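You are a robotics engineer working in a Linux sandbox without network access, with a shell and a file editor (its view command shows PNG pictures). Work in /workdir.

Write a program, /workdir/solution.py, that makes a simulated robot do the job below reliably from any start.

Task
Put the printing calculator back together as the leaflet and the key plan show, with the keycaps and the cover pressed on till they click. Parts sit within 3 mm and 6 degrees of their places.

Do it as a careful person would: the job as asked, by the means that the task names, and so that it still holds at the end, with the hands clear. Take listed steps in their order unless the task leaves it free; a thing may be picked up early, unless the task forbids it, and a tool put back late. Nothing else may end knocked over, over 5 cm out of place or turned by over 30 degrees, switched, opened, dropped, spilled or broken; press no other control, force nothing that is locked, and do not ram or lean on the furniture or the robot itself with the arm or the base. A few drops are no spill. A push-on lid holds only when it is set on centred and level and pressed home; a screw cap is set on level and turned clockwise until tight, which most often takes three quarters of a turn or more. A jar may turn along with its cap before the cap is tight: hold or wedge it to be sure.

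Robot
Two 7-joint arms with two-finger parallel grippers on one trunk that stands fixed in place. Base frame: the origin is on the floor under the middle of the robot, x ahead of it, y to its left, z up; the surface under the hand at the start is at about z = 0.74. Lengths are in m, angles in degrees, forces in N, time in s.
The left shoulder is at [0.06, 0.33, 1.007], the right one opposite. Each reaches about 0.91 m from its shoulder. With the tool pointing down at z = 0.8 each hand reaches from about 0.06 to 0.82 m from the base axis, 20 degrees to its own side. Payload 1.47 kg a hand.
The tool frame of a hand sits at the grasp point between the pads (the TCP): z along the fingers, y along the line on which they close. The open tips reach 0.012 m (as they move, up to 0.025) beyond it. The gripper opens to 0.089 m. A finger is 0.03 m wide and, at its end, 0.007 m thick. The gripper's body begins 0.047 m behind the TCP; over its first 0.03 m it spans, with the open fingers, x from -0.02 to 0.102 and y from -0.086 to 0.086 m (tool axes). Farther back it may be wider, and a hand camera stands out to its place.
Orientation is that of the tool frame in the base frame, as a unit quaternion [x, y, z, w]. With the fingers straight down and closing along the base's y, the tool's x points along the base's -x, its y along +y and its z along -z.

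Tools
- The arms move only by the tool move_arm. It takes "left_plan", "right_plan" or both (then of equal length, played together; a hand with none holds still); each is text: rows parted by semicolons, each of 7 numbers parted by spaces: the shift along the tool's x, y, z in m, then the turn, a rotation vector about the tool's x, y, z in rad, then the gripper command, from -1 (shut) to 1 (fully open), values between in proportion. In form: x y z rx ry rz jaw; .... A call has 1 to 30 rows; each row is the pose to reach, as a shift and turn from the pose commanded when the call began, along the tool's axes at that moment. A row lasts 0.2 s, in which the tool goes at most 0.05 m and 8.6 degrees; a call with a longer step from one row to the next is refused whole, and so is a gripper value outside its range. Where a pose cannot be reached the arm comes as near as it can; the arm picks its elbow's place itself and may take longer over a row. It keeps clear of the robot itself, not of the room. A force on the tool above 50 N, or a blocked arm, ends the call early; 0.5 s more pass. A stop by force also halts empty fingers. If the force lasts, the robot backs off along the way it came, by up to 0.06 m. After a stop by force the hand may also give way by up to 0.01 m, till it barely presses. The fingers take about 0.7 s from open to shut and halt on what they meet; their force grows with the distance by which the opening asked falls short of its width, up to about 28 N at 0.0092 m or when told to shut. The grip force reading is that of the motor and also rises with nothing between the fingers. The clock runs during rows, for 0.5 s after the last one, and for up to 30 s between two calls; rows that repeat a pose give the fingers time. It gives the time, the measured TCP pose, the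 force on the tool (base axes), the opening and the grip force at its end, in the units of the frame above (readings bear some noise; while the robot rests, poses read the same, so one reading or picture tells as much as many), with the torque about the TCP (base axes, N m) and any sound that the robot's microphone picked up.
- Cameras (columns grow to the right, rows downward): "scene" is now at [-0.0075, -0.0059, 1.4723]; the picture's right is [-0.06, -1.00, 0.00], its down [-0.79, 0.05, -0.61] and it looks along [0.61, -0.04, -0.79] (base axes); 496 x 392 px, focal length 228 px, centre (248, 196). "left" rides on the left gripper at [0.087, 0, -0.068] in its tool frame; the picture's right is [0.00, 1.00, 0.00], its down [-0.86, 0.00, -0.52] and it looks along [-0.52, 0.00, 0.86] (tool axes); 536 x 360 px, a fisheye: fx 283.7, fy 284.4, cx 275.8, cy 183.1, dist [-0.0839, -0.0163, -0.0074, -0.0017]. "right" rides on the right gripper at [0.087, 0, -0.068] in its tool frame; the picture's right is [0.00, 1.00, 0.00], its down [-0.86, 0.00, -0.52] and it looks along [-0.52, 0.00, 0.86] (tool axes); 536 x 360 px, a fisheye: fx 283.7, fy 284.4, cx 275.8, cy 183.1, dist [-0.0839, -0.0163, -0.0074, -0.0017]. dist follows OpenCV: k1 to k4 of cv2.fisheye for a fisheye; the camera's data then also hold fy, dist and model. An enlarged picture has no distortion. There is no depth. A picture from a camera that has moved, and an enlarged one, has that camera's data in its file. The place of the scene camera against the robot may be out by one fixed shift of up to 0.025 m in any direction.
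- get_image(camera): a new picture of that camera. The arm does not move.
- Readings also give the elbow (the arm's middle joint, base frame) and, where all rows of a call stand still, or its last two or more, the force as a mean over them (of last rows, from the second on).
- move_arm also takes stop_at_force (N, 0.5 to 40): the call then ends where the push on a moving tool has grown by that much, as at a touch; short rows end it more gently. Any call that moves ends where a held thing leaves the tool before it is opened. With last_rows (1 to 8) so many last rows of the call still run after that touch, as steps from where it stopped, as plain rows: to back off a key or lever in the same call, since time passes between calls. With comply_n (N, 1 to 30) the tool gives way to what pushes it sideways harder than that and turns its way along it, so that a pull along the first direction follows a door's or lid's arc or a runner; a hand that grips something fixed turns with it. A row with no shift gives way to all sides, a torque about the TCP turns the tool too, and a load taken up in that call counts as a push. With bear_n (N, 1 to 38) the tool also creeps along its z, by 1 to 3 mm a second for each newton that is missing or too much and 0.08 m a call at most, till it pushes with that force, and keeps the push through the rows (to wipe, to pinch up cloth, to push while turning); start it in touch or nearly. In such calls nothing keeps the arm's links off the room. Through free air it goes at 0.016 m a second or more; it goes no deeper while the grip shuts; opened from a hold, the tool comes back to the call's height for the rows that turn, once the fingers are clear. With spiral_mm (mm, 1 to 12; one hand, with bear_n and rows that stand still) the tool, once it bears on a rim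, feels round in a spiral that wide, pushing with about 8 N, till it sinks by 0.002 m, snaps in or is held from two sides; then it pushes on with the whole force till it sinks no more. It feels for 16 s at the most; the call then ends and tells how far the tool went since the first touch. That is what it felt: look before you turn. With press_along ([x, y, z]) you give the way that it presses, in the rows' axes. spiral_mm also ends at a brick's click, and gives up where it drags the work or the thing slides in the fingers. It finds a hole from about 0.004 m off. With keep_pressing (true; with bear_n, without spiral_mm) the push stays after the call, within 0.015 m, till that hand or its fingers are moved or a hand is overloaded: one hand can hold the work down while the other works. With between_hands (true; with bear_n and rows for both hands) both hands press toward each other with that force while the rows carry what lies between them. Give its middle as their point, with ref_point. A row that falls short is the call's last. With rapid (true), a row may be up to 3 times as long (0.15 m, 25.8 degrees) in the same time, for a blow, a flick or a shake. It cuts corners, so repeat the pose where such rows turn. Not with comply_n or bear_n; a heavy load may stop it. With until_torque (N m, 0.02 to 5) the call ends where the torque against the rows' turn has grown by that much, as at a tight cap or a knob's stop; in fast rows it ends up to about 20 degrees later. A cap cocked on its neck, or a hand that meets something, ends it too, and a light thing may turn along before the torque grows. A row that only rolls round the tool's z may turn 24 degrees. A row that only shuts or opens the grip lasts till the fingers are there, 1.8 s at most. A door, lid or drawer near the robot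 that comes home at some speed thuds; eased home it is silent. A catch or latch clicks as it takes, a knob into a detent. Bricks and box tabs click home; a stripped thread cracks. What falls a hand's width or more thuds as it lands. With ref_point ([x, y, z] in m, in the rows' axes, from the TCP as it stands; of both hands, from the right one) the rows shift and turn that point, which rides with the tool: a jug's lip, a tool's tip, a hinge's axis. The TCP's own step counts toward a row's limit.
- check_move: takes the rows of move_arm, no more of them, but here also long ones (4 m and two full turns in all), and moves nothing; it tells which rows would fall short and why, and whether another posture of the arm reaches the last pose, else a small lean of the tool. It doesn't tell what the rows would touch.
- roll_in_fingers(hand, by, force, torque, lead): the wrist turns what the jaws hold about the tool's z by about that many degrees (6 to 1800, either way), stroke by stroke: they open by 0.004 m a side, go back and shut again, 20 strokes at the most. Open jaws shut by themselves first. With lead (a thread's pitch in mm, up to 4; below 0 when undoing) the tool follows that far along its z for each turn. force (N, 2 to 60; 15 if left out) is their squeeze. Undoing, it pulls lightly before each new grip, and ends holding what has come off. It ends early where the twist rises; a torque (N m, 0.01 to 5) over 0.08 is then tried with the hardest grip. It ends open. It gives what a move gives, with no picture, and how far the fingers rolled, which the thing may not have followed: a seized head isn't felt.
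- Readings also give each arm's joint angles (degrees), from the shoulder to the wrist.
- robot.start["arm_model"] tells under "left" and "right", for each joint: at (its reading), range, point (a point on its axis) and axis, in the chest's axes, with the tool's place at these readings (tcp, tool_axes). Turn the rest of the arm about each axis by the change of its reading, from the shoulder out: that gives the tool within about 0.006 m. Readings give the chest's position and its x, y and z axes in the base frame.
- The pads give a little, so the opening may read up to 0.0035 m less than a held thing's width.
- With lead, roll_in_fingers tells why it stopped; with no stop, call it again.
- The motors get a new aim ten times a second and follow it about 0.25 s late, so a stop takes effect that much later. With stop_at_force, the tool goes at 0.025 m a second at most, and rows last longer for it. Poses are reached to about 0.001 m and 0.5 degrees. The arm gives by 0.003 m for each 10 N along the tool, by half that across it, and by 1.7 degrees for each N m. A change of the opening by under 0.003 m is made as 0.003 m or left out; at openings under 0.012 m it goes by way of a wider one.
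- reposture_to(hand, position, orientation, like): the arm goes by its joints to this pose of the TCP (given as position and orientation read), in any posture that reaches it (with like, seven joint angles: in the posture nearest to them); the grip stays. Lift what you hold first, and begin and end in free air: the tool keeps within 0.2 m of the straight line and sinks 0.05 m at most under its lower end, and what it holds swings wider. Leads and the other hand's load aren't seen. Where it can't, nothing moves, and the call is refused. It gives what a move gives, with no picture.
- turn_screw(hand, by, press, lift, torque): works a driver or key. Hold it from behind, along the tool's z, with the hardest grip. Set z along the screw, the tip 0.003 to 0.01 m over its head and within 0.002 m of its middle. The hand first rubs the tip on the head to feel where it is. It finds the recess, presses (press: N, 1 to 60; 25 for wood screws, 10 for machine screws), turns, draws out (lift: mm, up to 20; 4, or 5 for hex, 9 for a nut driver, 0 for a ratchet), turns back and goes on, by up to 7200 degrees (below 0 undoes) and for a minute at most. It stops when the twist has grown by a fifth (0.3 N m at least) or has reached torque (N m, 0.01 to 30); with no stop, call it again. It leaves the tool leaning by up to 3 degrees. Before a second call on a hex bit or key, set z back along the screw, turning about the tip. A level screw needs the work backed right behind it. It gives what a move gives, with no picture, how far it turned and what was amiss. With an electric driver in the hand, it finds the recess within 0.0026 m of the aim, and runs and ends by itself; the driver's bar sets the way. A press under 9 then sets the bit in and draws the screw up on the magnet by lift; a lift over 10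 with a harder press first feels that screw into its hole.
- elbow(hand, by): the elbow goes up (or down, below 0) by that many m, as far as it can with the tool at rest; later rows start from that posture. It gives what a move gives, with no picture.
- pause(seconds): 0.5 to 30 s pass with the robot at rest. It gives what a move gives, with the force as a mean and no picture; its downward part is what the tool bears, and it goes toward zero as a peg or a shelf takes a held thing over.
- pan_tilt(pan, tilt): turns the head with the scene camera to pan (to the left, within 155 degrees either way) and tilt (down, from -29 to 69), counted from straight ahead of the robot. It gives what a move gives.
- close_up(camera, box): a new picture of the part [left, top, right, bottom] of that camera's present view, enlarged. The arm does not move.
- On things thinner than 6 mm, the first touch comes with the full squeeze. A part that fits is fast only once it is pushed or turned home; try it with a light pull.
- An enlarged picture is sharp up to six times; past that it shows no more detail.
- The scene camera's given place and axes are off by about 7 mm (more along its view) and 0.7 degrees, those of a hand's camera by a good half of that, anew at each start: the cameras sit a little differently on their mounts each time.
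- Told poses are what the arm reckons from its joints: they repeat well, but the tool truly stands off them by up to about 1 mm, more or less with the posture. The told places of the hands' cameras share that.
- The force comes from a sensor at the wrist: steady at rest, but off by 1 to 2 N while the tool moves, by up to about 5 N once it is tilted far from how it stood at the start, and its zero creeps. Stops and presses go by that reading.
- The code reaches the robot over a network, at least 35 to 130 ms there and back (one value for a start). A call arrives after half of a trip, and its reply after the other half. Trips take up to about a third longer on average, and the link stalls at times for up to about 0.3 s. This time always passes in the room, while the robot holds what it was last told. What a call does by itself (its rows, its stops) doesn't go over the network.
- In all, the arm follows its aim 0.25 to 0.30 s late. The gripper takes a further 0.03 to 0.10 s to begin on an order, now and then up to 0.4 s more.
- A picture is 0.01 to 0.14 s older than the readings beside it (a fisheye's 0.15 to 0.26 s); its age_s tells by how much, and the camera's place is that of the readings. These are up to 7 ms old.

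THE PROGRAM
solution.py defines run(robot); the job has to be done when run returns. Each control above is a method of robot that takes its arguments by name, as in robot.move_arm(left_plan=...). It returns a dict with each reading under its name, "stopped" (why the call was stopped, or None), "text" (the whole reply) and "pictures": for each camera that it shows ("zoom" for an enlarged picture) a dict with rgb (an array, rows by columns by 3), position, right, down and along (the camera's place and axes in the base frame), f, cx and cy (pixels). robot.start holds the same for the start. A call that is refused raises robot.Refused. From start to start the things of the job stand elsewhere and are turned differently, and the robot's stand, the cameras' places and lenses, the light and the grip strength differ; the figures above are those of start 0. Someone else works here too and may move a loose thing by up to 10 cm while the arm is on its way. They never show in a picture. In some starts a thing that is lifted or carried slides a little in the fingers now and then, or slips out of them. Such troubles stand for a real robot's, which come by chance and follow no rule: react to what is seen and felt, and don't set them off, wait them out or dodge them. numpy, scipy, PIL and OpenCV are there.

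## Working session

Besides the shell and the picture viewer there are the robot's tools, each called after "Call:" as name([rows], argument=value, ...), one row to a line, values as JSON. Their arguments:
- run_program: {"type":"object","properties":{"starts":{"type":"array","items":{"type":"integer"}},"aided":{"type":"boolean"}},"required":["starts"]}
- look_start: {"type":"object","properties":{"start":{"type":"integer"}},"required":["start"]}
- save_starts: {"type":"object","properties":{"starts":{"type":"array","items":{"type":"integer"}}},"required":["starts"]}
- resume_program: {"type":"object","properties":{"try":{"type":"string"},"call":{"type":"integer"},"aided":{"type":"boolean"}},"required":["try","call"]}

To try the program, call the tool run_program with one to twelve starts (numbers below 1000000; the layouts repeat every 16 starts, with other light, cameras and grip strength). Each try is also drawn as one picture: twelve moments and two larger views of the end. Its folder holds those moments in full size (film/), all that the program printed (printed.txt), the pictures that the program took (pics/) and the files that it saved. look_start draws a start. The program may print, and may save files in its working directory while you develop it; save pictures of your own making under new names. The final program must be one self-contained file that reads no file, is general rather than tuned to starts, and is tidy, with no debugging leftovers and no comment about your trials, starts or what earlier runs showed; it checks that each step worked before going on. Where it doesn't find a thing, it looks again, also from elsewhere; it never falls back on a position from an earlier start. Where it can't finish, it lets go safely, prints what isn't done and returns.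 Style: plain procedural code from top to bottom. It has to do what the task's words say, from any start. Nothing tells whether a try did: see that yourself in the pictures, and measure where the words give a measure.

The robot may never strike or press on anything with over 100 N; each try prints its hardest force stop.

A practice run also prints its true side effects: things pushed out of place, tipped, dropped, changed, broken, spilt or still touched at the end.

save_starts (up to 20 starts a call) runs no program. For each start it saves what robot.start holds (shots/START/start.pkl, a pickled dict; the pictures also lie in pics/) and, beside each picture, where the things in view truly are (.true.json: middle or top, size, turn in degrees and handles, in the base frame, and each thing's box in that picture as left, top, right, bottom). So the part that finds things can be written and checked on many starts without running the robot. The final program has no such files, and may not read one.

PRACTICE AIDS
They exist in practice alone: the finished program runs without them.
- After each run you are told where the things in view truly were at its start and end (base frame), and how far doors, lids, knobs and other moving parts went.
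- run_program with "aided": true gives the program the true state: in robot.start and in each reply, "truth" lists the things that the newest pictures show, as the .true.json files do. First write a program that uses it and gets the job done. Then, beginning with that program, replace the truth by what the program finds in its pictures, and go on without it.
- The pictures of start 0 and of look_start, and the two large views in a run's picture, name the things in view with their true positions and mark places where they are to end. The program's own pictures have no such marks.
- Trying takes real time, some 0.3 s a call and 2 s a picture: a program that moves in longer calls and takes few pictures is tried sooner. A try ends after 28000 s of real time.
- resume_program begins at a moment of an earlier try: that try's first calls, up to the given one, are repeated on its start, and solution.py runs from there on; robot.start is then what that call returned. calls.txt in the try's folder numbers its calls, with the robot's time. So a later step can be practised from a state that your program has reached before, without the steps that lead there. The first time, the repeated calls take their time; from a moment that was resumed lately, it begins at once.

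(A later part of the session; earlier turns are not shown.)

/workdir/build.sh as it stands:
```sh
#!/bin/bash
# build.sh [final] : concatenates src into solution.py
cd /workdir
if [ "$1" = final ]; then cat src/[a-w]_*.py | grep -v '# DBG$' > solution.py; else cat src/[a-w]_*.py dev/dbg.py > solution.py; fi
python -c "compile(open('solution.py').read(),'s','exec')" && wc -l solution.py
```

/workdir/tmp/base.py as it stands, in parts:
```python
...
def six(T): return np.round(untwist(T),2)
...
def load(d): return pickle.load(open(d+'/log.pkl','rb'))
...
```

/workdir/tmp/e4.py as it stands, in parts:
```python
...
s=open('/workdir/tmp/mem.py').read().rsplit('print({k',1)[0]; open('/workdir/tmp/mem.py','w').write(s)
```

Call:
run_program(starts=[11,2])

```text
start 11: the program ran to its end; ended at 283 s after 201 calls; force stops 0; side effects: none; picture: runs/024_start11/film.png
truly, at the start (base frame, m): printing calculator middle [0.595, -0.05, 0.765], turned -90.0 degrees; platen roller middle [0.405, -0.366, 0.748], turned -62.0 degrees; ink cartridge middle [0.761, -0.196, 0.751], turned 87.0 degrees; tally roll middle [0.474, -0.182, 0.764], turned -5.0 degrees; number keycap middle [0.662, 0.296, 0.747], turned -5.0 degrees; number keycap middle [0.598, 0.257, 0.747], turned -72.0 degrees; number keycap middle [0.666, 0.193, 0.747], turned -13.0 degrees; number keycap middle [0.471, 0.091, 0.747], turned -60.0 degrees; number keycap middle [0.535, 0.16, 0.747], turned -103.0 degrees; number keycap middle [0.431, -0.058, 0.747], turned -120.0 degrees; number keycap middle [0.448, 0.148, 0.747], turned 173.0 degrees; number keycap middle [0.613, 0.072, 0.747], turned 80.0 degrees; number keycap middle [0.559, 0.305, 0.747], turned 8.0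 degrees; number keycap middle [0.428, -0.007, 0.747], turned -99.0 degrees; number keycap middle [0.485, 0.249, 0.747], turned 179.0 degrees; printer cover middle [0.774, -0.326, 0.754], turned 93.0 degrees
truly, at the end (base frame, m): printing calculator middle [0.595, -0.05, 0.765], turned -90.0 degrees; platen roller middle [0.405, -0.366, 0.748], turned -62.0 degrees; ink cartridge middle [0.761, -0.196, 0.751], turned 87.0 degrees; tally roll middle [0.474, -0.182, 0.764], turned -5.0 degrees; number keycap middle [0.662, 0.296, 0.747], turned -5.0 degrees; number keycap middle [0.598, 0.257, 0.747], turned -72.0 degrees; number keycap middle [0.666, 0.193, 0.747], turned -13.0 degrees; number keycap middle [0.471, 0.091, 0.747], turned -60.0 degrees; number keycap middle [0.535, 0.16, 0.747], turned -103.0 degrees; number keycap middle [0.431, -0.058, 0.747], turned -120.0 degrees; number keycap middle [0.448, 0.148, 0.747], turned 173.0 degrees; number keycap middle [0.613, 0.072, 0.747], turned 80.0 degrees; number keycap middle [0.559, 0.305, 0.747], turned 8.0 degrees; number keycap middle [0.751, 0.011, 0.747], turned 146.0 degrees; number keycap middle [0.428, -0.007, 0.747], turned -99.0 degrees; number keycap middle [0.485, 0.249, 0.747], turned 179.0 degrees

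start 2: the program ran to its end; ended at 262 s after 193 calls; force stops 0; side effects: none; picture: runs/024_start2/film.png
truly, at the start (base frame, m): printing calculator middle [0.602, -0.012, 0.765], turned -90.0 degrees; platen roller middle [0.732, -0.197, 0.748], turned -49.0 degrees; ink cartridge middle [0.775, 0.093, 0.751], turned -179.0 degrees; tally roll middle [0.633, -0.356, 0.766], turned -28.0 degrees; number keycap middle [0.469, 0.299, 0.747], turned 69.0 degrees; number keycap middle [0.626, 0.112, 0.747], turned -21.0 degrees; number keycap middle [0.594, 0.216, 0.747], turned 135.0 degrees; number keycap middle [0.68, 0.202, 0.747], turned 133.0 degrees; number keycap middle [0.542, 0.154, 0.747], turned -19.0 degrees; number keycap middle [0.543, 0.196, 0.747], turned -71.0 degrees; number keycap middle [0.806, 0.193, 0.747], turned 77.0 degrees; number keycap middle [0.697, 0.275, 0.747], turned 166.0 degrees; number keycap middle [0.808, 0.148, 0.747], turned 102.0 degrees; number keycap middle [0.696, 0.122, 0.747], turned 86.0 degrees; number keycap middle [0.608, 0.263, 0.747], turned 89.0 degrees; number keycap middle [0.65, 0.347, 0.747], turned 19.0 degrees
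truly, at the end (base frame, m): printing calculator middle [0.602, -0.012, 0.765], turned -90.0 degrees; platen roller middle [0.732, -0.197, 0.748], turned -49.0 degrees; ink cartridge middle [0.775, 0.093, 0.751], turned -179.0 degrees; tally roll middle [0.633, -0.356, 0.766], turned -28.0 degrees; number keycap middle [0.469, 0.299, 0.747], turned 69.0 degrees; number keycap middle [0.626, 0.112, 0.747], turned -21.0 degrees; number keycap middle [0.594, 0.216, 0.747], turned 135.0 degrees; number keycap middle [0.68, 0.202, 0.747], turned 133.0 degrees; number keycap middle [0.542, 0.154, 0.747], turned -19.0 degrees; number keycap middle [0.543, 0.196, 0.747], turned -71.0 degrees; number keycap middle [0.806, 0.193, 0.747], turned 77.0 degrees; number keycap middle [0.697, 0.275, 0.747], turned 166.0 degrees; number keycap middle [0.808, 0.148, 0.747], turned 102.0 degrees; number keycap middle [0.696, 0.122, 0.747], turned 86.0 degrees; number keycap middle [0.608, 0.263, 0.747], turned 89.0 degrees; number keycap middle [0.65, 0.347, 0.747], turned 19.0 degrees
```

```bash
cd /workdir && for d in runs/024_*; do echo "#### $d"; sed -n '/===== slant/,$p' $d/out.txt | grep -v '\[#' | cut -c1-170; done
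```

```text
#### runs/024_start11
===== slant cover 5.648523143871987
   plan cover right cost 5.6 [ -0.     6.05  21.11  -0.   178.25 -25.05] [568. -87.] [549.   6.] [ 680.  -300.   754.3]
   spotted 0.9304413199424744
   located cover 1 share 0.89 [ 774.99 -324.36  755.33   -0.04    0.03   92.82] off [-0.32  1.64 -0.41] up [-0. -0.  1.]
   down short -0.3 r t 213.8 err [-0.05 -0.46 -0.34] 0.25 F [-0.3, 0.1, -0.7] gap 0.0719    q 
   shut r t 215.6 err [-0.05 -0.56 -0.24] 0.14 F [-0.5, 0.3, -0.5] gap 0.0597    q 
   lifted r t 218.4 err [-0.25  0.14 -0.04] 0.14 F [-0.3, 0.2, -1.3] gap 0.0597    q 
   put down r t 224.9 err [ 0.25  0.04 -0.11] 0.09 F [-0.3, 0.1, -0.8] gap 0.0597    q 
   set down r t 228.3 err [ 0.65 -0.16  0.99] 0.09 F [-0.3, 0.2, 1.3] gap 0.0597    q 
   spotted 0.64256352186203
   located cover 1 share 0.88 [ 681.61 -302.07  755.11    0.03    0.05 -177.32] off [ 1.61 -2.07  0.81] up [-0. -0.  1.]
   carried True
===== slant cover 5.201449409969284
   plan cover right cost 5.2 [ -0.    -6.05  21.11   0.   178.25  25.05] [550.  -6.] [549.  -6.] [ 680.  -300.   754.3]
   spotted 0.6073599457740784
   located cover 1 share 0.94 [ 681.64 -302.55  755.31   -0.04   -0.47 -177.31] off [ 0.03 -0.48  0.2 ] up [0.   0.01 1.  ]
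   down short -0.1 r t 241.4 err [ 0.04 -0.01 -0.08] 0.14 F [-0.7, 0.3, -0.7] gap 0.0723    q 
   shut r t 242.9 err [0.04 0.09 0.12] 0.14 F [-0.6, 0.5, -0.5] gap 0.0597    q 
   lifted r t 245.7 err [0.14 0.39 0.12] 0.14 F [-0.5, 0.4, -1.0] gap 0.0597    q 
   put down r t 250.4 err [ 0.24 -0.04 -0.03] 0.25 F [-0.5, 0.2, -1.3] gap 0.0597    q 
      (stop [])
   set down r t 253.9 err [0. 0. 0.] 0.00 F [-0.1, 0.2, -0.6] gap 0.0597 STOP   q 
   spotted 0.5952234864234924
   located cover 1 share 0.96 [ 679.8  -300.53  755.07   -0.14   -0.57 -177.41] off [-0.2  -0.53  0.77] up [0.   0.01 1.  ]
   carried True
===== slant cover 3.091824241793936
   plan cover right cost 3.1 [ -0.     3.66  21.65  -0.   179.37 -15.06] [546.   4.] [546.   4.] [ 680.  -300.   754.3]
   spotted 0.6632678508758545
   located cover 1 share 0.89 [ 679.79 -300.01  755.49    0.02   -0.48 -177.4 ] off [-0.01  0.51  0.42] up [-0.    0.01  1.  ]
   down short 0.4 r t 266.5 err [ 0.25 -0.45  0.44] 0.19 F [-0.1, 0.1, -0.3] gap 0.0723    q 
   shut r t 268.2 err [ 0.65 -0.45  0.84] 0.05 F [-0.5, 0.0, 1.5] gap 0.0581    q 
   lifted r t 271.1 err [-0.25 -0.25 -0.06] 0.05 F [-0.4, 0.5, -1.2] gap 0.0581    q 
   put down r t 275.7 err [-0.1  -0.02 -0.24] 0.31 F [-0.2, 0.0, -1.0] gap 0.0581    q 
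      (stop [])
   set down r t 279.4 err [0. 0. 0.] 0.00 F [-0.5, 0.2, -0.4] gap 0.0578 STOP   q 
   spotted 0.6619100570678711
   located cover 1 share 0.88 [ 680.81 -301.8   755.17   -0.      0.   -177.17] off [ 0.81 -1.8   0.87] up [ 0. -0.  1.]
   carried True
#### runs/024_start2
===== slant cover 6.001417455207233
   plan cover right cost 6.0 [ -0.     6.05  21.11  -0.   178.25 -25.05] [ 564. -117.] [450.  -4.] [ 580.  -460.   754.3]
   spotted 0.9535359144210815
   located cover 1 share 0.96 [ 764.96 -362.54  754.77   -0.13    0.08   64.04] off [ 0.76  1.76 -0.53] up [-0. -0.  1.]
   down short 0.5 r t 192.9 err [ 0.38 -0.27  0.53] 0.37 F [0.1, 0.0, -0.1] gap 0.0722    q 
   shut r t 194.7 err [-0.12  0.33  0.73] 0.22 F [1.1, 0.4, 2.6] gap 0.0593    q 
   lifted r t 197.5 err [0.18 0.23 0.13] 0.22 F [0.5, 0.3, -0.4] gap 0.0593    q 
   put down r t 205.2 err [-0.13  0.53 -0.65] 0.12 F [0.2, 0.6, -0.6] gap 0.0593    q 
      (stop [])
   set down r t 208.5 err [0. 0. 0.] 0.00 F [0.1, 0.4, -0.5] gap 0.0593 STOP   q 
   spotted 0.6216485500335693
   located cover 1 share 0.94 [ 580.32 -462.11  755.21    0.05   -0.09  153.78] off [ 0.32 -2.11  0.91] up [ 0. -0.  1.]
   carried True
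===== slant cover 5.211247729631334
   plan cover right cost 5.2 [ -0.     6.05  21.11  -0.   178.25 -25.05] [451.  -4.] [449.  -4.] [ 580.  -460.   754.3]
   spotted 0.6089902520179749
   located cover 1 share 0.95 [ 580.14 -462.49  755.5     0.04   -0.16  153.76] off [-0.17 -0.38  0.29] up [ 0. -0.  1.]
   down short 0.6 r t 221.7 err [0.23 0.26 0.61] 0.23 F [0.1, 0.7, 0.1] gap 0.0718    q 
   shut r t 223.1 err [0.23 0.16 0.81] 0.23 F [0.1, 0.7, -0.1] gap 0.0589    q 
   lifted r t 225.9 err [ 0.03 -0.54  0.41] 0.23 F [0.2, 0.6, -0.4] gap 0.0589    q 
   put down r t 230.5 err [-0.09  0.31 -0.21] 0.12 F [0.2, 0.3, -0.7] gap 0.0589    q 
      (stop [])
   set down r t 233.8 err [0. 0. 0.] 0.00 F [0.1, 0.6, 0.1] gap 0.0589 STOP   q 
   spotted 0.6191365718841553
   located cover 1 share 0.94 [ 579.39 -461.78  755.34    0.08   -0.1   153.76] off [-0.61 -1.78  1.04] up [ 0. -0.  1.]
   carried True
===== slant cover 3.1371810283338117
   plan cover right cost 3.1 [ -0.     3.66  21.65  -0.   179.37 -15.06] [453.  -7.] [452.  -8.] [ 580.  -460.   754.3]
   spotted 0.5971283912658691
   located cover 1 share 0.95 [ 579.33 -461.96  755.42    0.04   -0.11  153.77] off [-0.06 -0.17  0.09] up [ 0. -0.  1.]
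   down short 0.4 r t 246.2 err [-0.11 -0.33  0.43] 0.15 F [-0.1, 0.7, 0.1] gap 0.0718    q 
   shut r t 247.9 err [ 0.09 -0.23  0.73] 0.30 F [-0.2, 1.0, 3.0] gap 0.0581    q 
   lifted r t 250.7 err [0.29 0.07 0.03] 0.21 F [0.2, 0.6, -0.6] gap 0.0581    q 
   put down r t 255.0 err [ 0.48 -0.2  -0.5 ] 0.20 F [0.0, 0.8, 0.0] gap 0.0581    q 
   set down r t 258.6 err [ 0.28 -0.4   1.  ] 0.09 F [0.3, 0.8, 3.0] gap 0.0581    q 
   spotted 0.5972933769226074
   located cover 1 share 0.95 [ 579.58 -461.74  755.14    0.06   -0.04  153.15] off [-0.42 -1.74  0.84] up [ 0. -0.  1.]
   carried True
```

```bash
cd /workdir && cp -r src old/src8 && cat dev/x21.py; ls runs/019_start47 runs/019_start50; cat tmp/base.py; tail -30 runs/019_start47/out.txt | cut -c1-200; tail -20 runs/019_start50/out.txt | cut -c1-200
```

```text
# test of the recovery: some parts are let fall on purpose on their way to the seat
_put_on, _begin = put_on, begin
DROP = []
RNG = [None]
def begin(robot):
    rng = RNG[0] = np.random.default_rng(int(robot.start['pictures']['scene']['rgb'].astype(int).sum()))
    names = list(SEATS)
    DROP[:] = list(rng.choice(names[:4], BIG, replace=False)) + list(rng.choice(names[4:], SMALL, replace=False))
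    P('DROPS', DROP)
    return _begin(robot)
def put_on(job, way):
    if way.name in DROP:
        DROP.remove(way.name); rng = RNG[0]
        tool = way.goal @ inv(way.held)
        goal = shift(*np.r_[rng.uniform(-40, 40, 2), 0]) @ tool @ turn('z', rng.uniform(-30, 30)) @ turn('y', rng.uniform(-10, 10))
        goal[2, 3] = TRAVEL_HEIGHT - rng.choice([0, 30, 50])
        go(job, way.hand, goal)
        follow(job, way.hand, [], FULL_GAP); job.robot.pause(seconds=1); follow(job, way.hand, [], 0)
        P('DROPPED', way.name)
    return _put_on(job, way)
LOST = []
ATTEMPTS = 5
def missing(job):
    return [name for name in SEATS if name not in job.fitted and name not in job.loose and name not in LOST]
def assemble(job):
    for name in SEATS:
        if fit_part(job, name): job.fitted.append(name)
        else:
            P('GAVE UP', name, name in job.loose and (six(inv(job.calculator) @ job.loose[name]), job.loose[name][2, :3]))
            if name in job.loose:
                with open('stuck.pkl', 'ab') as f: _pk.dump(dict(name=name, loose=dict(job.loose), fitted=list(job.fitted), calculator=job.calculator), f)
            LOST.append(name)
BIG, SMALL = 2, 4
runs/019_start47:
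calls.txt
film
film.png
job.pkl
out.txt
pics
printed.txt
solution.py
stuck.pkl
views.pkl

runs/019_start50:
calls.txt
film
film.png
job.pkl
out.txt
pics
printed.txt
solution.py
stuck.pkl
views.pkl
import pickle,glob,os,sys,time
os.chdir('/workdir')
for f in sorted(glob.glob('src/[a-w]_*.py')): exec(compile(open(f).read(),f,'exec'))
np.set_printoptions(precision=2,suppress=True,linewidth=180)
def six(T): return np.round(untwist(T),2)
SETS=sorted(glob.glob('runs/01[12]_start*'),key=lambda s:int(s.split('start')[1]))
def load(d): return pickle.load(open(d+'/log.pkl','rb'))
def montage(ims,cols,name='tmp/a.png'):
    H=max(i.shape[0] for i in ims); W=max(i.shape[1] for i in ims); m=np.zeros((H*-(-len(ims)//cols),W*cols,3),np.uint8)
    for k,im in enumerate(ims):
        if im.ndim==2: im=np.dstack([im]*3)
        r,c=divmod(k,cols); m[r*H:r*H+im.shape[0],c*W:c*W+im.shape[1]]=np.clip(im,0,255)
    cv2.imwrite(name,m[...,::-1])
DEBUG=[None]
def P(*a): print(*a)
def snap(*a): pass
def draw(k=-1,sc=1,crop=None):
    view,pose,points,at,miss,weight,H=DEBUG[k]
    im=cv2.resize(np.clip(255*(view.image/255)**0.7,0,255).astype(np.uint8),None,fx=sc,fy=sc,interpolation=cv2.INTER_CUBIC)
    sp=pixels(view,points,pose)
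    for a,e,w in zip(sp,miss,weight): cv2.circle(im,tuple((a*sc*16-8).astype(int)),10,(0,255,0) if abs(e)<1.2 and w>0 else (255,0,0) if w>0 else (0,120,255),-1,16,4)
    if crop:
        c=(sp.mean(0)*sc).astype(int); im=cv2.getRectSubPix(im,(crop,crop),(float(c[0]),float(c[1])))
    return im
def truth_of(d):
    import json
    n=int(d.split('start')[1])%16; T={}
    for c in ['scene','left','right']:
        for t in json.load(open(f'shots/{n}/pics/000_{c}.true.json'))['things']: T[tuple(t['centre'])]=t
    return list(T.values())
NAME={'number keycap':'cap','printing calculator':'calculator','platen roller':'platen','ink cartridge':'cartridge','tally roll':'roll','printer cover':'cover'}
def views(run):
    out={}
    with open('runs/%s/views.pkl'%run,'rb') as f:
        while True:
            try: d=pickle.load(f)
            except Exception: break
            out[d['n']]=d
    return out
def as_view(d): return SimpleNamespace(gripper=[(d['tool'],c) for c in finger_blocks(d['gap'])+GRIPPER_BODY[:1]] if d.get('tool') is not None else [],pose=d['vpose'],f=d['f'],centre=d['centre'],image=cv2.imdecode(d['jpg'],1)[...,::-1].astype(np.float32))
def overlay(d,size=500,lines=True):
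    v=as_view(d); im=np.clip(255*(v.image/255)**0.7,0,255).astype(np.uint8).copy(); t=d['tag'].split()
    sh=[]
    if t[0]=='calc': sh=CALCULATOR_EDGES+[edge(STEM+(x,y,0)) for x,y in STEMS.values()]
    elif len(t)>1 and t[1] in list(KINDS)+list(STEMS): sh=kind_of(t[1]).edges
    for s in sh*lines:
        p,_=outline(v,d['pose'],s)
        for a in pixels(v,p,d['pose'])[::2]: cv2.circle(im,tuple((np.clip(a,-999,9999)*16-8).astype(int)),10,(0,255,0),-1,16,4)
    k=size/max(im.shape[:2]); im=cv2.resize(im,None,fx=k,fy=k,interpolation=cv2.INTER_AREA)
    cv2.putText(im,'%d %s'%(d['n'],d['tag']),(3,14),0,0.5,(255,255,0),1); return im
      [#306 calc]
   seated 00 share 1.00 [-0.03  0.23  0.18 -0.01 -0.28  0.93]
      [#307 seated 00]
===== . 0 1996.2
   plan . left cost 2.7 [ -0.     0.    26.08   0.   180.     0.  ] [555. -41.] [432.  23.] [537.75 165.91 787.6 ]
   spotted 1.0247260332107544
   located . 1 share 0.91 [679.62 205.8  747.78  -0.03  -0.01 128.04] off [ 0.52 -0.23  0.16] up [-0. -0.  1.]
      [#308 locate .]
   read . 1.00 facing [0.83]
   down short 0.3 l t 2016.2 err [-0.01 -0.2   0.34] 0.11 F [0.6, -0.2, 1.4] gap 0.0243    q 
   shut l t 2017.3 err [-0.01 -0.2   0.44] 0.11 F [0.7, -0.2, 1.6] gap 0.0181    q 
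   lifted l t 2020.1 err [-0.11  0.    0.04] 0.11 F [0.8, -0.3, 1.3] gap 0.0181    q 
   arrived l t 2025.3 err [-0.37 -0.13  0.18] 0.32 F [0.5, -0.3, 1.5] gap 0.0181    q 
   held . share 1.00 (0.0, 0.0) change [ 0.26 -0.19  0.19  0.1  -0.44 -0.23]
      [#309 held .]
   calc share 0.81 change [-0.6  -1.12 -0.65 -0.27  0.21  0.23]
      [#310 calc]
   held . share 1.00 (0.0, 0.0) change [-0.08  0.31 -0.01  0.12  0.06 -0.09]
      [#311 held .]
   calc share 0.84 change [ 0.05  0.22 -0.1  -0.07  0.01 -0.01]
      [#312 calc]
   trial [0. 0.] short -0.5 l t 2030.8 err [-0.19  0.18 -0.47] 0.18 F [0.6, -0.4, 1.5] gap 0.0181    q 
   calc share 0.81 change [ 0.03 -0.15 -0.09 -0.04 -0.01  0.01]
      [#313 calc]
   press 20 at 1.9 l t 2040.4 err [0. 0. 0.] 0.00 F [0.2, 0.0, 3.1] gap 0.0 STOP   q 
   press 30 at 0.8 l t 2044.1 err [0. 0. 0.] 0.00 F [0.7, -0.3, 3.0] gap 0.0 STOP  snap q 
   calc share 0.85 change [-0.27 -0.11  0.09 -0.01  0.02  0.01]
      [#314 calc]
   seated . share 1.00 [-0.03  0.01  0.13 -0.1  -0.32 -0.  ]
      [#315 seated .]
   trial [1.7 0. ] short 9.4 r t 2290.1 err [0. 0. 0.] 0.00 F [-1.2, 0.3, 1.4] gap 0.018 STOP   q 
   trial [1.2 1.2] short 9.5 r t 2293.7 err [0. 0. 0.] 0.00 F [-1.2, 0.7, 1.5] gap 0.018 STOP   q 
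   trial [0.  1.7] short 9.7 r t 2297.5 err [0. 0. 0.] 0.00 F [-1.5, 0.3, 1.5] gap 0.018 STOP   q 
   trial [-1.2  1.2] short 9.9 r t 2301.2 err [0. 0. 0.] 0.00 F [-1.4, 0.7, 1.4] gap 0.018 STOP   q 
   held . share 1.00 (0.0, 0.0) change [ 0.06  0.    0.1   0.03 -0.03 -0.05]
      [#303 held .]
   calc share 0.72 change [ 0.09  0.06 -0.03 -0.    0.01 -0.  ]
      [#304 calc]
   trial [-1.7  0. ] short 10.0 r t 2305.2 err [0. 0. 0.] 0.00 F [-0.7, 0.1, 1.4] gap 0.018 STOP   q 
   trial [-1.2 -1.2] short 10.0 r t 2308.9 err [0. 0. 0.] 0.00 F [-1.0, 0.4, 1.3] gap 0.018 STOP   q 
   trial [-0.  -1.7] short 9.6 r t 2312.6 err [0. 0. 0.] 0.00 F [-1.3, 0.3, 1.3] gap 0.018 STOP   q 
   trial [ 1.2 -1.2] short 9.5 r t 2316.3 err [0. 0. 0.] 0.00 F [-1.4, 0.5, 1.6] gap 0.018 STOP   q 
   put down r t 2323.9 err [-0.03  0.53  0.03] 0.19 F [-1.0, 0.7, -0.1] gap 0.018    q 
   set down r t 2327.3 err [0.07 0.03 0.23] 0.19 F [-1.0, 0.9, 0.7] gap 0.018    q 
   spotted 1.045278549194336
   located . 1 share 0.99 [513.71 138.44 748.58   0.03   0.01  29.73] off [-1.51 -0.19  0.16] up [-0.  0.  1.]
      [#305 locate .]
   read . 0.99 facing [0.84]
   FAILED .
GAVE UP . (array([-150.95,  -87.97,    7.9 ,    0.21,   -0.16,  119.77]), array([-0.,  0.,  1.]))
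```

```bash
cd /workdir && cat > tmp/k1.py <<'E'
exec(open('/workdir/tmp/base.py').read())
for d in glob.glob('runs/0*_start*/stuck.pkl'):
    with open(d,'rb') as f:
        while True:
            try: s=pickle.load(f)
            except EOFError: break
            L=inv(s['calculator'])@s['loose'][s['name']]
            print(d, s['name'], six(L), 'up',L[2,:3], 'fitted',s['fitted'])
E
python tmp/k1.py; grep -h -E "DROPS|GAVE UP" runs/01[89]_*/out.txt | cut -c1-170
```

```text
runs/019_start50/stuck.pkl 9 [ 10.1  -14.55  40.24  89.06   9.36  -8.21] up [-0.19  0.98  0.01] fitted ['platen', 'cartridge', 'cover', 'roll', '7', '8']
runs/019_start50/stuck.pkl 00 [ -19.72  -94.55   41.9  -104.43   61.82   92.74] up [-0.97  0.15 -0.19] fitted ['platen', 'cartridge', 'cover', 'roll', '7', '8', '4', '5', '6', '1', '2', '3', '0']
runs/019_start50/stuck.pkl . [-150.95  -87.97    7.9     0.21   -0.16  119.77] up [ 0. -0.  1.] fitted ['platen', 'cartridge', 'cover', 'roll', '7', '8', '4', '5', '6', '1', '2', '3', '0']
runs/019_start47/stuck.pkl 9 [ -5.25  -7.7   38.99   8.35 125.71 120.33] up [-0.01  1.   -0.04] fitted ['cartridge', 'cover', 'roll', '7', '8']
DROPS ['cover', '9', '5', '3']
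GAVE UP 9
DROPS ['cartridge', '.', '4', '00']
GAVE UP cartridge
DROPS ['cover', 'platen', '1', '2', '00', '5']
GAVE UP 5 False
GAVE UP 1 False
GAVE UP 00 False
DROPS ['platen', 'cartridge', '00', '6', '9', '7']
GAVE UP platen False
GAVE UP 9 (array([ -5.25,  -7.7 ,  38.99,   8.35, 125.71, 120.33]), array([-0.  ,  1.  , -0.04]))
DROPS ['roll', 'cartridge', '6', '0', '00', '5']
GAVE UP 6 False
GAVE UP 00 False
DROPS ['cartridge', 'cover', '5', '6', '.', '9']
DROPS ['roll', 'cover', '5', '4', '00', '9']
GAVE UP 9 (array([ 10.1 , -14.55,  40.24,  89.06,   9.36,  -8.21]), array([-0.19,  0.98,  0.01]))
GAVE UP 00 (array([ -19.72,  -94.55,   41.9 , -104.43,   61.82,   92.74]), array([-0.97,  0.15, -0.19]))
GAVE UP . (array([-150.95,  -87.97,    7.9 ,    0.21,   -0.16,  119.77]), array([-0.,  0.,  1.]))
DROPS ['cartridge', 'roll', '1', '6', '3', '00']
DROPS ['cover', 'platen', '7', '6', '4', '2']
GAVE UP 2 False
DROPS ['roll', 'cover', '3', '.', '9', '1']
GAVE UP 3 False
```

```bash
cd /workdir && ./build.sh && cat tmp/s1.py && df -h . | tail -1 && du -sh runs
```

```text
1819 solution.py
import re,sys,glob
for d in sorted(glob.glob('/workdir/runs/%s_start*'%sys.argv[1])):
    L=open(d+'/out.txt').read().split('\n'); out=[]; att={}; 
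    for l in L:
        m=re.match(r'===== (\S+) (\d+) ',l)
        if m: att[m[1]]=int(m[2])
    dropped=[l.split()[1] for l in L if l.startswith('DROPPED')]
    gave={l.split()[2]:' '.join(l.split()[3:]) for l in L if l.startswith('GAVE')}
    print(d[-7:],' '.join('%s%s:%d%s'%(n,'*'*(n in dropped),a,'X' if n in gave else '') for n,a in att.items() if a or n in dropped or n in gave))
    for n,g in gave.items(): print('      ',n,g)
/dev/vda        252G  8.2G   74G  10% /
6.6G	runs
```

Call:
run_program(starts=[74,75,76,77,78,79,81,86,95])

```text
start 74: the program ran to its end; ended at 1033 s after 744 calls; force stops 0; side effects: none; picture: runs/025_start74/film.png
truly, at the start (base frame, m): printing calculator middle [0.53, -0.151, 0.765], turned 89.0 degrees; platen roller middle [0.343, -0.376, 0.748], turned -32.0 degrees; ink cartridge middle [0.522, -0.513, 0.751], turned 124.0 degrees; tally roll middle [0.447, -0.455, 0.767], turned -103.0 degrees; number keycap middle [0.507, 0.164, 0.747], turned -165.0 degrees; number keycap middle [0.495, 0.102, 0.747], turned -91.0 degrees; number keycap middle [0.651, 0.001, 0.747], turned -94.0 degrees; number keycap middle [0.532, 0.009, 0.747], turned 157.0 degrees; number keycap middle [0.423, -0.023, 0.747], turned -164.0 degrees; number keycap middle [0.547, 0.071, 0.747], turned -25.0 degrees; number keycap middle [0.68, 0.097, 0.747], turned 26.0 degrees; number keycap middle [0.346, -0.155, 0.747], turned -125.0 degrees; number keycap middle [0.414, 0.021, 0.747], turned 162.0 degrees; number keycap middle [0.46, 0.273, 0.747], turned -129.0 degrees; number keycap middle [0.442, 0.202, 0.747], turned -173.0 degrees; number keycap middle [0.652, 0.168, 0.747], turned 170.0 degrees
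truly, at the end (base frame, m): printing calculator middle [0.53, -0.151, 0.765], turned 89.0 degrees; platen roller middle [0.499, -0.173, 0.784], turned 89.0 degrees; ink cartridge middle [0.499, -0.106, 0.781], turned -90.0 degrees; tally roll middle [0.435, -0.174, 0.794], turned -90.0 degrees; number keycap middle [0.578, -0.183, 0.78], turned 89.0 degrees; number keycap middle [0.632, -0.183, 0.78], turned 90.0 degrees; number keycap middle [0.604, -0.21, 0.78], turned 89.0 degrees; number keycap middle [0.551, -0.182, 0.78], turned 90.0 degrees; number keycap middle [0.605, -0.156, 0.78], turned 90.0 degrees; number keycap middle [0.55, -0.209, 0.78], turned 90.0 degrees; number keycap middle [0.632, -0.156, 0.78], turned 89.0 degrees; number keycap middle [0.577, -0.21, 0.78], turned 89.0 degrees; number keycap middle [0.551, -0.155, 0.78], turned 89.0 degrees; number keycap middle [0.605, -0.183, 0.78], turned 89.0 degrees; number keycap middle [0.631, -0.21, 0.78], turned 90.0 degrees; number keycap middle [0.578, -0.156, 0.78], turned 89.0 degrees
All parts are in their seats.

start 75: the program ran to its end; ended at 951 s after 691 calls; force stops 0; side effects: none; picture: runs/025_start75/film.png
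truly, at the start (base frame, m): printing calculator middle [0.595, -0.05, 0.765], turned -90.0 degrees; platen roller middle [0.405, -0.366, 0.748], turned -62.0 degrees; ink cartridge middle [0.761, -0.196, 0.751], turned 87.0 degrees; tally roll middle [0.474, -0.182, 0.764], turned -5.0 degrees; number keycap middle [0.662, 0.296, 0.747], turned -5.0 degrees; number keycap middle [0.598, 0.257, 0.747], turned -72.0 degrees; number keycap middle [0.666, 0.193, 0.747], turned -13.0 degrees; number keycap middle [0.471, 0.091, 0.747], turned -60.0 degrees; number keycap middle [0.535, 0.16, 0.747], turned -103.0 degrees; number keycap middle [0.431, -0.058, 0.747], turned -120.0 degrees; number keycap middle [0.448, 0.148, 0.747], turned 173.0 degrees; number keycap middle [0.613, 0.072, 0.747], turned 80.0 degrees; number keycap middle [0.559, 0.305, 0.747], turned 8.0 degrees; number keycap middle [0.428, -0.007, 0.747], turned -99.0 degrees; number keycap middle [0.485, 0.249, 0.747], turned 179.0 degrees; printer cover middle [0.774, -0.326, 0.754], turned 93.0 degrees
truly, at the end (base frame, m): printing calculator middle [0.595, -0.05, 0.765], turned -90.0 degrees; platen roller middle [0.626, -0.024, 0.784], turned 90.0 degrees; ink cartridge middle [0.627, -0.094, 0.781], turned 90.0 degrees; tally roll middle [0.688, -0.026, 0.794], turned -90.0 degrees; number keycap middle [0.547, -0.019, 0.78], turned -89.0 degrees; number keycap middle [0.493, -0.019, 0.78], turned -90.0 degrees; number keycap middle [0.52, 0.008, 0.78], turned -90.0 degrees; number keycap middle [0.574, -0.019, 0.78], turned -91.0 degrees; number keycap middle [0.52, -0.046, 0.78], turned -88.0 degrees; number keycap middle [0.574, 0.008, 0.78], turned -90.0 degrees; number keycap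 middle [0.493, -0.046, 0.78], turned -90.0 degrees; number keycap middle [0.547, 0.008, 0.78], turned -91.0 degrees; number keycap middle [0.574, -0.046, 0.78], turned -89.0 degrees; number keycap middle [0.52, -0.019, 0.78], turned -90.0 degrees; number keycap middle [0.493, 0.008, 0.78], turned -90.0 degrees; number keycap middle [0.547, -0.046, 0.78], turned -90.0 degrees
All parts are in their seats.

start 76: the program ran to its end; ended at 1056 s after 751 calls; force stops 0; side effects: none; picture: runs/025_start76/film.png
truly, at the start (base frame, m): printing calculator middle [0.593, -0.074, 0.765], turned -91.0 degrees; platen roller middle [0.772, -0.051, 0.748], turned -92.0 degrees; ink cartridge middle [0.675, -0.261, 0.751], turned -43.0 degrees; tally roll middle [0.755, -0.237, 0.764], turned 131.0 degrees; number keycap middle [0.712, 0.228, 0.747], turned -179.0 degrees; number keycap middle [0.656, 0.216, 0.747], turned -51.0 degrees; number keycap middle [0.689, 0.044, 0.747], turned 46.0 degrees; number keycap middle [0.599, 0.23, 0.747], turned -154.0 degrees; number keycap middle [0.612, 0.156, 0.747], turned 156.0 degrees; number keycap middle [0.532, 0.128, 0.747], turned 2.0 degrees; number keycap middle [0.508, 0.067, 0.747], turned 3.0 degrees; number keycap middle [0.423, 0.288, 0.747], turned 25.0 degrees; number keycap middle [0.439, 0.125, 0.747], turned 151.0 degrees; number keycap middle [0.724, 0.091, 0.747], turned -101.0 degrees; number keycap middle [0.448, 0.078, 0.747], turned -68.0 degrees; number keycap middle [0.593, 0.062, 0.747], turned -126.0 degrees
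truly, at the end (base frame, m): printing calculator middle [0.593, -0.074, 0.765], turned -91.0 degrees; platen roller middle [0.625, -0.051, 0.784], turned -91.0 degrees; ink cartridge middle [0.624, -0.118, 0.781], turned 89.0 degrees; tally roll middle [0.686, -0.051, 0.794], turned 89.0 degrees; number keycap middle [0.546, -0.042, 0.78], turned -91.0 degrees; number keycap middle [0.492, -0.041, 0.78], turned -91.0 degrees; number keycap middle [0.519, -0.015, 0.78], turned -91.0 degrees; number keycap middle [0.573, -0.042, 0.78], turned -91.0 degrees; number keycap middle [0.518, -0.069, 0.78], turned -91.0 degrees; number keycap middle [0.573, -0.015, 0.78], turned -91.0 degrees; number keycap middle [0.491, -0.068, 0.78], turned -90.0 degrees; number keycap middle [0.546, -0.015, 0.78], turned -91.0 degrees; number keycap middle [0.572, -0.069, 0.78], turned -91.0 degrees; number keycap middle [0.519, -0.042, 0.78], turned -90.0 degrees; number keycap middle [0.492, -0.014, 0.78], turned -89.0 degrees; number keycap middle [0.545, -0.069, 0.78], turned -90.0 degrees
All parts are in their seats.

start 77: the program ran to its end; ended at 1312 s after 929 calls; force stops 0; side effects: none; picture: runs/025_start77/film.png
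truly, at the start (base frame, m): printing calculator middle [0.455, -0.059, 0.765], turned 70.0 degrees; platen roller middle [0.35, -0.253, 0.748], turned 10.0 degrees; ink cartridge middle [0.679, -0.246, 0.751], turned -86.0 degrees; tally roll middle [0.428, -0.529, 0.764], turned 160.0 degrees; number keycap middle [0.381, 0.198, 0.747], turned -160.0 degrees; number keycap middle [0.427, 0.15, 0.747], turned -47.0 degrees; number keycap middle [0.558, 0.087, 0.747], turned 179.0 degrees; number keycap middle [0.334, 0.228, 0.747], turned 0.0 degrees; number keycap middle [0.461, 0.198, 0.747], turned -120.0 degrees; number keycap middle [0.663, -0.027, 0.747], turned -14.0 degrees; number keycap middle [0.326, 0.147, 0.747], turned -90.0 degrees; number keycap middle [0.502, 0.185, 0.747], turned -136.0 degrees; number keycap middle [0.626, 0.233, 0.747], turned -141.0 degrees; number keycap middle [0.459, 0.111, 0.747], turned 106.0 degrees; number keycap middle [0.561, 0.155, 0.747], turned 79.0 degrees; number keycap middle [0.55, 0.222, 0.747], turned -67.0 degrees
truly, at the end (base frame, m): printing calculator middle [0.455, -0.059, 0.765], turned 70.0 degrees; platen roller middle [0.418, -0.071, 0.784], turned 70.0 degrees; ink cartridge middle [0.441, -0.007, 0.781], turned -109.0 degrees; tally roll middle [0.359, -0.051, 0.794], turned -110.0 degrees; number keycap middle [0.49, -0.105, 0.78], turned 70.0 degrees; number keycap middle [0.541, -0.123, 0.78], turned 71.0 degrees; number keycap middle [0.506, -0.139, 0.78], turned 70.0 degrees; number keycap middle [0.465, -0.096, 0.78], turned 70.0 degrees; number keycap middle [0.524, -0.088, 0.78], turned 69.0 degrees; number keycap middle [0.455, -0.121, 0.78], turned 71.0 degrees; number keycap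 middle [0.55, -0.097, 0.78], turned 70.0 degrees; number keycap middle [0.481, -0.13, 0.78], turned 69.0 degrees; number keycap middle [0.474, -0.07, 0.78], turned 71.0 degrees; number keycap middle [0.515, -0.114, 0.78], turned 71.0 degrees; number keycap middle [0.532, -0.148, 0.78], turned 70.0 degrees; number keycap middle [0.499, -0.079, 0.78], turned 70.0 degrees
All parts are in their seats.
No click heard from: 1

start 78: the program ran to its end; ended at 889 s after 487 calls; force stops 0; side effects: none; picture: runs/025_start78/film.png
truly, at the start (base frame, m): printing calculator middle [0.581, -0.058, 0.765], turned -94.0 degrees; platen roller middle [0.58, -0.289, 0.752], turned -154.0 degrees; ink cartridge middle [0.435, -0.205, 0.751], turned 2.0 degrees; tally roll middle [0.712, -0.214, 0.764], turned 13.0 degrees; number keycap middle [0.461, 0.312, 0.747], turned -147.0 degrees; number keycap middle [0.682, 0.343, 0.747], turned -103.0 degrees; number keycap middle [0.478, 0.086, 0.747], turned 37.0 degrees; number keycap middle [0.701, 0.218, 0.747], turned -169.0 degrees; number keycap middle [0.596, 0.067, 0.747], turned 24.0 degrees; number keycap middle [0.464, 0.161, 0.747], turned 168.0 degrees; number keycap middle [0.642, 0.197, 0.747], turned 12.0 degrees; number keycap middle [0.565, 0.281, 0.747], turned -33.0 degrees; number keycap middle [0.612, 0.246, 0.747], turned -145.0 degrees; number keycap middle [0.597, 0.131, 0.747], turned 175.0 degrees; number keycap middle [0.518, 0.262, 0.747], turned 75.0 degrees; number keycap middle [0.522, 0.131, 0.747], turned -160.0 degrees
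truly, at the end (base frame, m): printing calculator middle [0.581, -0.058, 0.765], turned -94.0 degrees; platen roller middle [0.637, -0.038, 0.778], turned -86.0 degrees; ink cartridge middle [0.435, -0.205, 0.751], turned 2.0 degrees; tally roll middle [0.712, -0.214, 0.764], turned 13.0 degrees; number keycap middle [0.461, 0.312, 0.747], turned -147.0 degrees; number keycap middle [0.682, 0.343, 0.747], turned -103.0 degrees; number keycap middle [0.478, 0.086, 0.747], turned 37.0 degrees; number keycap middle [0.701, 0.218, 0.747], turned -169.0 degrees; number keycap middle [0.596, 0.067, 0.747], turned 24.0 degrees; number keycap middle [0.464, 0.161, 0.747], turned 168.0 degrees; number keycap middle [0.642, 0.197, 0.747], turned 12.0 degrees; number keycap middle [0.565, 0.281, 0.747], turned -33.0 degrees; number keycap middle [0.612, 0.246, 0.747], turned -145.0 degrees; number keycap middle [0.597, 0.131, 0.747], turned 175.0 degrees; number keycap middle [0.518, 0.262, 0.747], turned 75.0 degrees; number keycap middle [0.522, 0.131, 0.747], turned -160.0 degrees
Not fitted: platen, cartridge, cover, roll, 7, 8, 9, 4, 5, 6, 1, 2, 3, 0, 00, .

start 79: the program ran to its end; ended at 919 s after 700 calls; force stops 0; side effects: none; picture: runs/025_start79/film.png
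truly, at the start (base frame, m): printing calculator middle [0.54, 0.064, 0.765], turned -176.0 degrees; platen roller middle [0.72, -0.096, 0.748], turned -156.0 degrees; ink cartridge middle [0.43, -0.149, 0.751], turned -91.0 degrees; tally roll middle [0.457, -0.247, 0.764], turned 102.0 degrees; number keycap middle [0.695, 0.003, 0.747], turned -65.0 degrees; number keycap middle [0.413, 0.185, 0.747], turned 150.0 degrees; number keycap middle [0.733, 0.232, 0.747], turned -129.0 degrees; number keycap middle [0.658, 0.354, 0.747], turned 160.0 degrees; number keycap middle [0.74, 0.302, 0.747], turned 170.0 degrees; number keycap middle [0.498, 0.333, 0.747], turned 156.0 degrees; number keycap middle [0.678, 0.206, 0.747], turned 128.0 degrees; number keycap middle [0.457, 0.271, 0.747], turned 106.0 degrees; number keycap middle [0.408, 0.0, 0.747], turned -107.0 degrees; number keycap middle [0.5, 0.261, 0.747], turned -89.0 degrees; number keycap middle [0.747, 0.138, 0.747], turned 134.0 degrees; number keycap middle [0.645, 0.277, 0.747], turned 26.0 degrees
truly, at the end (base frame, m): printing calculator middle [0.54, 0.064, 0.765], turned -176.0 degrees; platen roller middle [0.568, 0.035, 0.784], turned -176.0 degrees; ink cartridge middle [0.499, 0.03, 0.781], turned -175.0 degrees; tally roll middle [0.572, -0.026, 0.794], turned -175.0 degrees; number keycap middle [0.568, 0.114, 0.78], turned -175.0 degrees; number keycap middle [0.564, 0.168, 0.78], turned -176.0 degrees; number keycap middle [0.593, 0.143, 0.78], turned -175.0 degrees; number keycap middle [0.57, 0.087, 0.78], turned -176.0 degrees; number keycap middle [0.539, 0.139, 0.78], turned -176.0 degrees; number keycap middle [0.597, 0.09, 0.78], turned -175.0 degrees; number keycap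 middle [0.537, 0.166, 0.78], turned -175.0 degrees; number keycap middle [0.595, 0.116, 0.78], turned -175.0 degrees; number keycap middle [0.543, 0.085, 0.78], turned -175.0 degrees; number keycap middle [0.566, 0.141, 0.78], turned -174.0 degrees; number keycap middle [0.59, 0.17, 0.78], turned -175.0 degrees; number keycap middle [0.541, 0.112, 0.78], turned -175.0 degrees
All parts are in their seats.

start 81: the program ran to its end; ended at 980 s after 699 calls; force stops 0; side effects: none; picture: runs/025_start81/film.png
truly, at the start (base frame, m): printing calculator middle [0.594, -0.117, 0.765], turned -92.0 degrees; platen roller middle [0.46, -0.278, 0.748], turned 48.0 degrees; ink cartridge middle [0.724, -0.261, 0.751], turned -169.0 degrees; tally roll middle [0.504, -0.488, 0.764], turned 156.0 degrees; number keycap middle [0.704, 0.012, 0.747], turned -15.0 degrees; number keycap middle [0.513, 0.071, 0.747], turned -88.0 degrees; number keycap middle [0.654, 0.326, 0.747], turned 57.0 degrees; number keycap middle [0.567, 0.074, 0.747], turned 33.0 degrees; number keycap middle [0.583, 0.228, 0.747], turned -75.0 degrees; number keycap middle [0.431, -0.079, 0.747], turned 34.0 degrees; number keycap middle [0.648, 0.033, 0.747], turned 87.0 degrees; number keycap middle [0.684, 0.109, 0.747], turned -71.0 degrees; number keycap middle [0.57, 0.119, 0.747], turned -123.0 degrees; number keycap middle [0.621, 0.276, 0.747], turned 169.0 degrees; number keycap middle [0.682, 0.174, 0.747], turned -45.0 degrees; number keycap middle [0.552, 0.164, 0.747], turned -156.0 degrees
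truly, at the end (base frame, m): printing calculator middle [0.594, -0.117, 0.765], turned -92.0 degrees; platen roller middle [0.626, -0.093, 0.784], turned 88.0 degrees; ink cartridge middle [0.624, -0.163, 0.781], turned -92.0 degrees; tally roll middle [0.688, -0.096, 0.794], turned 88.0 degrees; number keycap middle [0.547, -0.085, 0.78], turned -92.0 degrees; number keycap middle [0.493, -0.083, 0.78], turned -92.0 degrees; number keycap middle [0.521, -0.057, 0.78], turned -92.0 degrees; number keycap middle [0.574, -0.086, 0.78], turned -94.0 degrees; number keycap middle [0.519, -0.111, 0.78], turned -92.0 degrees; number keycap middle [0.575, -0.059, 0.78], turned -92.0 degrees; number keycap middle [0.492, -0.11, 0.78], turned -92.0 degrees; number keycap middle [0.548, -0.058, 0.78], turned -92.0 degrees; number keycap middle [0.573, -0.113, 0.78], turned -91.0 degrees; number keycap middle [0.52, -0.084, 0.78], turned -92.0 degrees; number keycap middle [0.494, -0.056, 0.78], turned -92.0 degrees; number keycap middle [0.546, -0.112, 0.78], turned -92.0 degrees
All parts are in their seats.

start 86: the program ran to its end; ended at 1293 s after 915 calls; force stops 0; side effects: none; picture: runs/025_start86/film.png
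truly, at the start (base frame, m): printing calculator middle [0.807, -0.027, 0.765], turned 179.0 degrees; platen roller middle [0.75, -0.319, 0.748], turned -136.0 degrees; ink cartridge middle [0.803, -0.209, 0.751], turned -71.0 degrees; tally roll middle [0.544, -0.225, 0.764], turned 20.0 degrees; number keycap middle [0.648, 0.143, 0.747], turned 106.0 degrees; number keycap middle [0.636, -0.121, 0.747], turned 89.0 degrees; number keycap middle [0.611, 0.233, 0.747], turned -1.0 degrees; number keycap middle [0.589, 0.056, 0.747], turned -100.0 degrees; number keycap middle [0.773, 0.276, 0.747], turned -112.0 degrees; number keycap middle [0.522, 0.299, 0.747], turned 82.0 degrees; number keycap middle [0.56, 0.211, 0.747], turned 145.0 degrees; number keycap middle [0.582, 0.01, 0.747], turned -80.0 degrees; number keycap middle [0.665, -0.173, 0.747], turned -99.0 degrees; number keycap middle [0.677, -0.007, 0.747], turned 147.0 degrees; number keycap middle [0.662, 0.083, 0.747], turned -148.0 degrees; number keycap middle [0.661, 0.19, 0.747], turned 159.0 degrees
truly, at the end (base frame, m): printing calculator middle [0.657, -0.034, 0.765], turned 175.0 degrees; platen roller middle [0.679, -0.067, 0.784], turned 175.0 degrees; ink cartridge middle [0.61, -0.061, 0.781], turned -6.0 degrees; tally roll middle [0.672, -0.129, 0.794], turned 174.0 degrees; number keycap middle [0.692, 0.011, 0.78], turned 175.0 degrees; number keycap middle [0.697, 0.065, 0.78], turned 174.0 degrees; number keycap middle [0.721, 0.035, 0.78], turned 174.0 degrees; number keycap middle [0.689, -0.016, 0.78], turned 175.0 degrees; number keycap middle [0.668, 0.04, 0.78], turned 174.0 degrees; number keycap middle [0.716, -0.019, 0.78], turned 175.0 degrees; number keycap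 middle [0.67, 0.067, 0.78], turned 175.0 degrees; number keycap middle [0.719, 0.008, 0.78], turned 174.0 degrees; number keycap middle [0.663, -0.013, 0.78], turned 177.0 degrees; number keycap middle [0.695, 0.038, 0.78], turned 175.0 degrees; number keycap middle [0.724, 0.062, 0.78], turned 175.0 degrees; number keycap middle [0.665, 0.013, 0.78], turned 175.0 degrees
All parts are in their seats.

start 95: the program ran to its end; ended at 883 s after 666 calls; force stops 0; side effects: none; picture: runs/025_start95/film.png
truly, at the start (base frame, m): printing calculator middle [0.54, 0.064, 0.765], turned -176.0 degrees; platen roller middle [0.72, -0.095, 0.748], turned -156.0 degrees; ink cartridge middle [0.43, -0.149, 0.751], turned -91.0 degrees; tally roll middle [0.457, -0.247, 0.764], turned 102.0 degrees; number keycap middle [0.695, 0.003, 0.747], turned -65.0 degrees; number keycap middle [0.413, 0.185, 0.747], turned 150.0 degrees; number keycap middle [0.733, 0.232, 0.747], turned -129.0 degrees; number keycap middle [0.658, 0.354, 0.747], turned 160.0 degrees; number keycap middle [0.74, 0.302, 0.747], turned 170.0 degrees; number keycap middle [0.497, 0.333, 0.747], turned 156.0 degrees; number keycap middle [0.678, 0.206, 0.747], turned 128.0 degrees; number keycap middle [0.457, 0.271, 0.747], turned 106.0 degrees; number keycap middle [0.408, 0.0, 0.747], turned -107.0 degrees; number keycap middle [0.5, 0.261, 0.747], turned -89.0 degrees; number keycap middle [0.747, 0.138, 0.747], turned 134.0 degrees; number keycap middle [0.645, 0.277, 0.747], turned 26.0 degrees
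truly, at the end (base frame, m): printing calculator middle [0.54, 0.064, 0.765], turned -176.0 degrees; platen roller middle [0.568, 0.035, 0.784], turned -175.0 degrees; ink cartridge middle [0.499, 0.03, 0.781], turned -175.0 degrees; tally roll middle [0.572, -0.027, 0.794], turned -175.0 degrees; number keycap middle [0.568, 0.115, 0.78], turned -175.0 degrees; number keycap middle [0.564, 0.168, 0.78], turned -176.0 degrees; number keycap middle [0.592, 0.144, 0.78], turned -175.0 degrees; number keycap middle [0.539, 0.139, 0.78], turned -176.0 degrees; number keycap middle [0.597, 0.09, 0.78], turned -174.0 degrees; number keycap middle [0.537, 0.166, 0.78], turned -176.0 degrees; number keycap middle [0.595, 0.117, 0.78], turned -176.0 degrees; number keycap middle [0.543, 0.086, 0.78], turned -175.0 degrees; number keycap middle [0.566, 0.141, 0.78], turned -176.0 degrees; number keycap middle [0.59, 0.17, 0.78], turned -175.0 degrees; number keycap middle [0.541, 0.112, 0.78], turned -175.0 degrees; printer cover middle [0.543, 0.033, 0.785], turned -176.0 degrees
All parts are in their seats.
```

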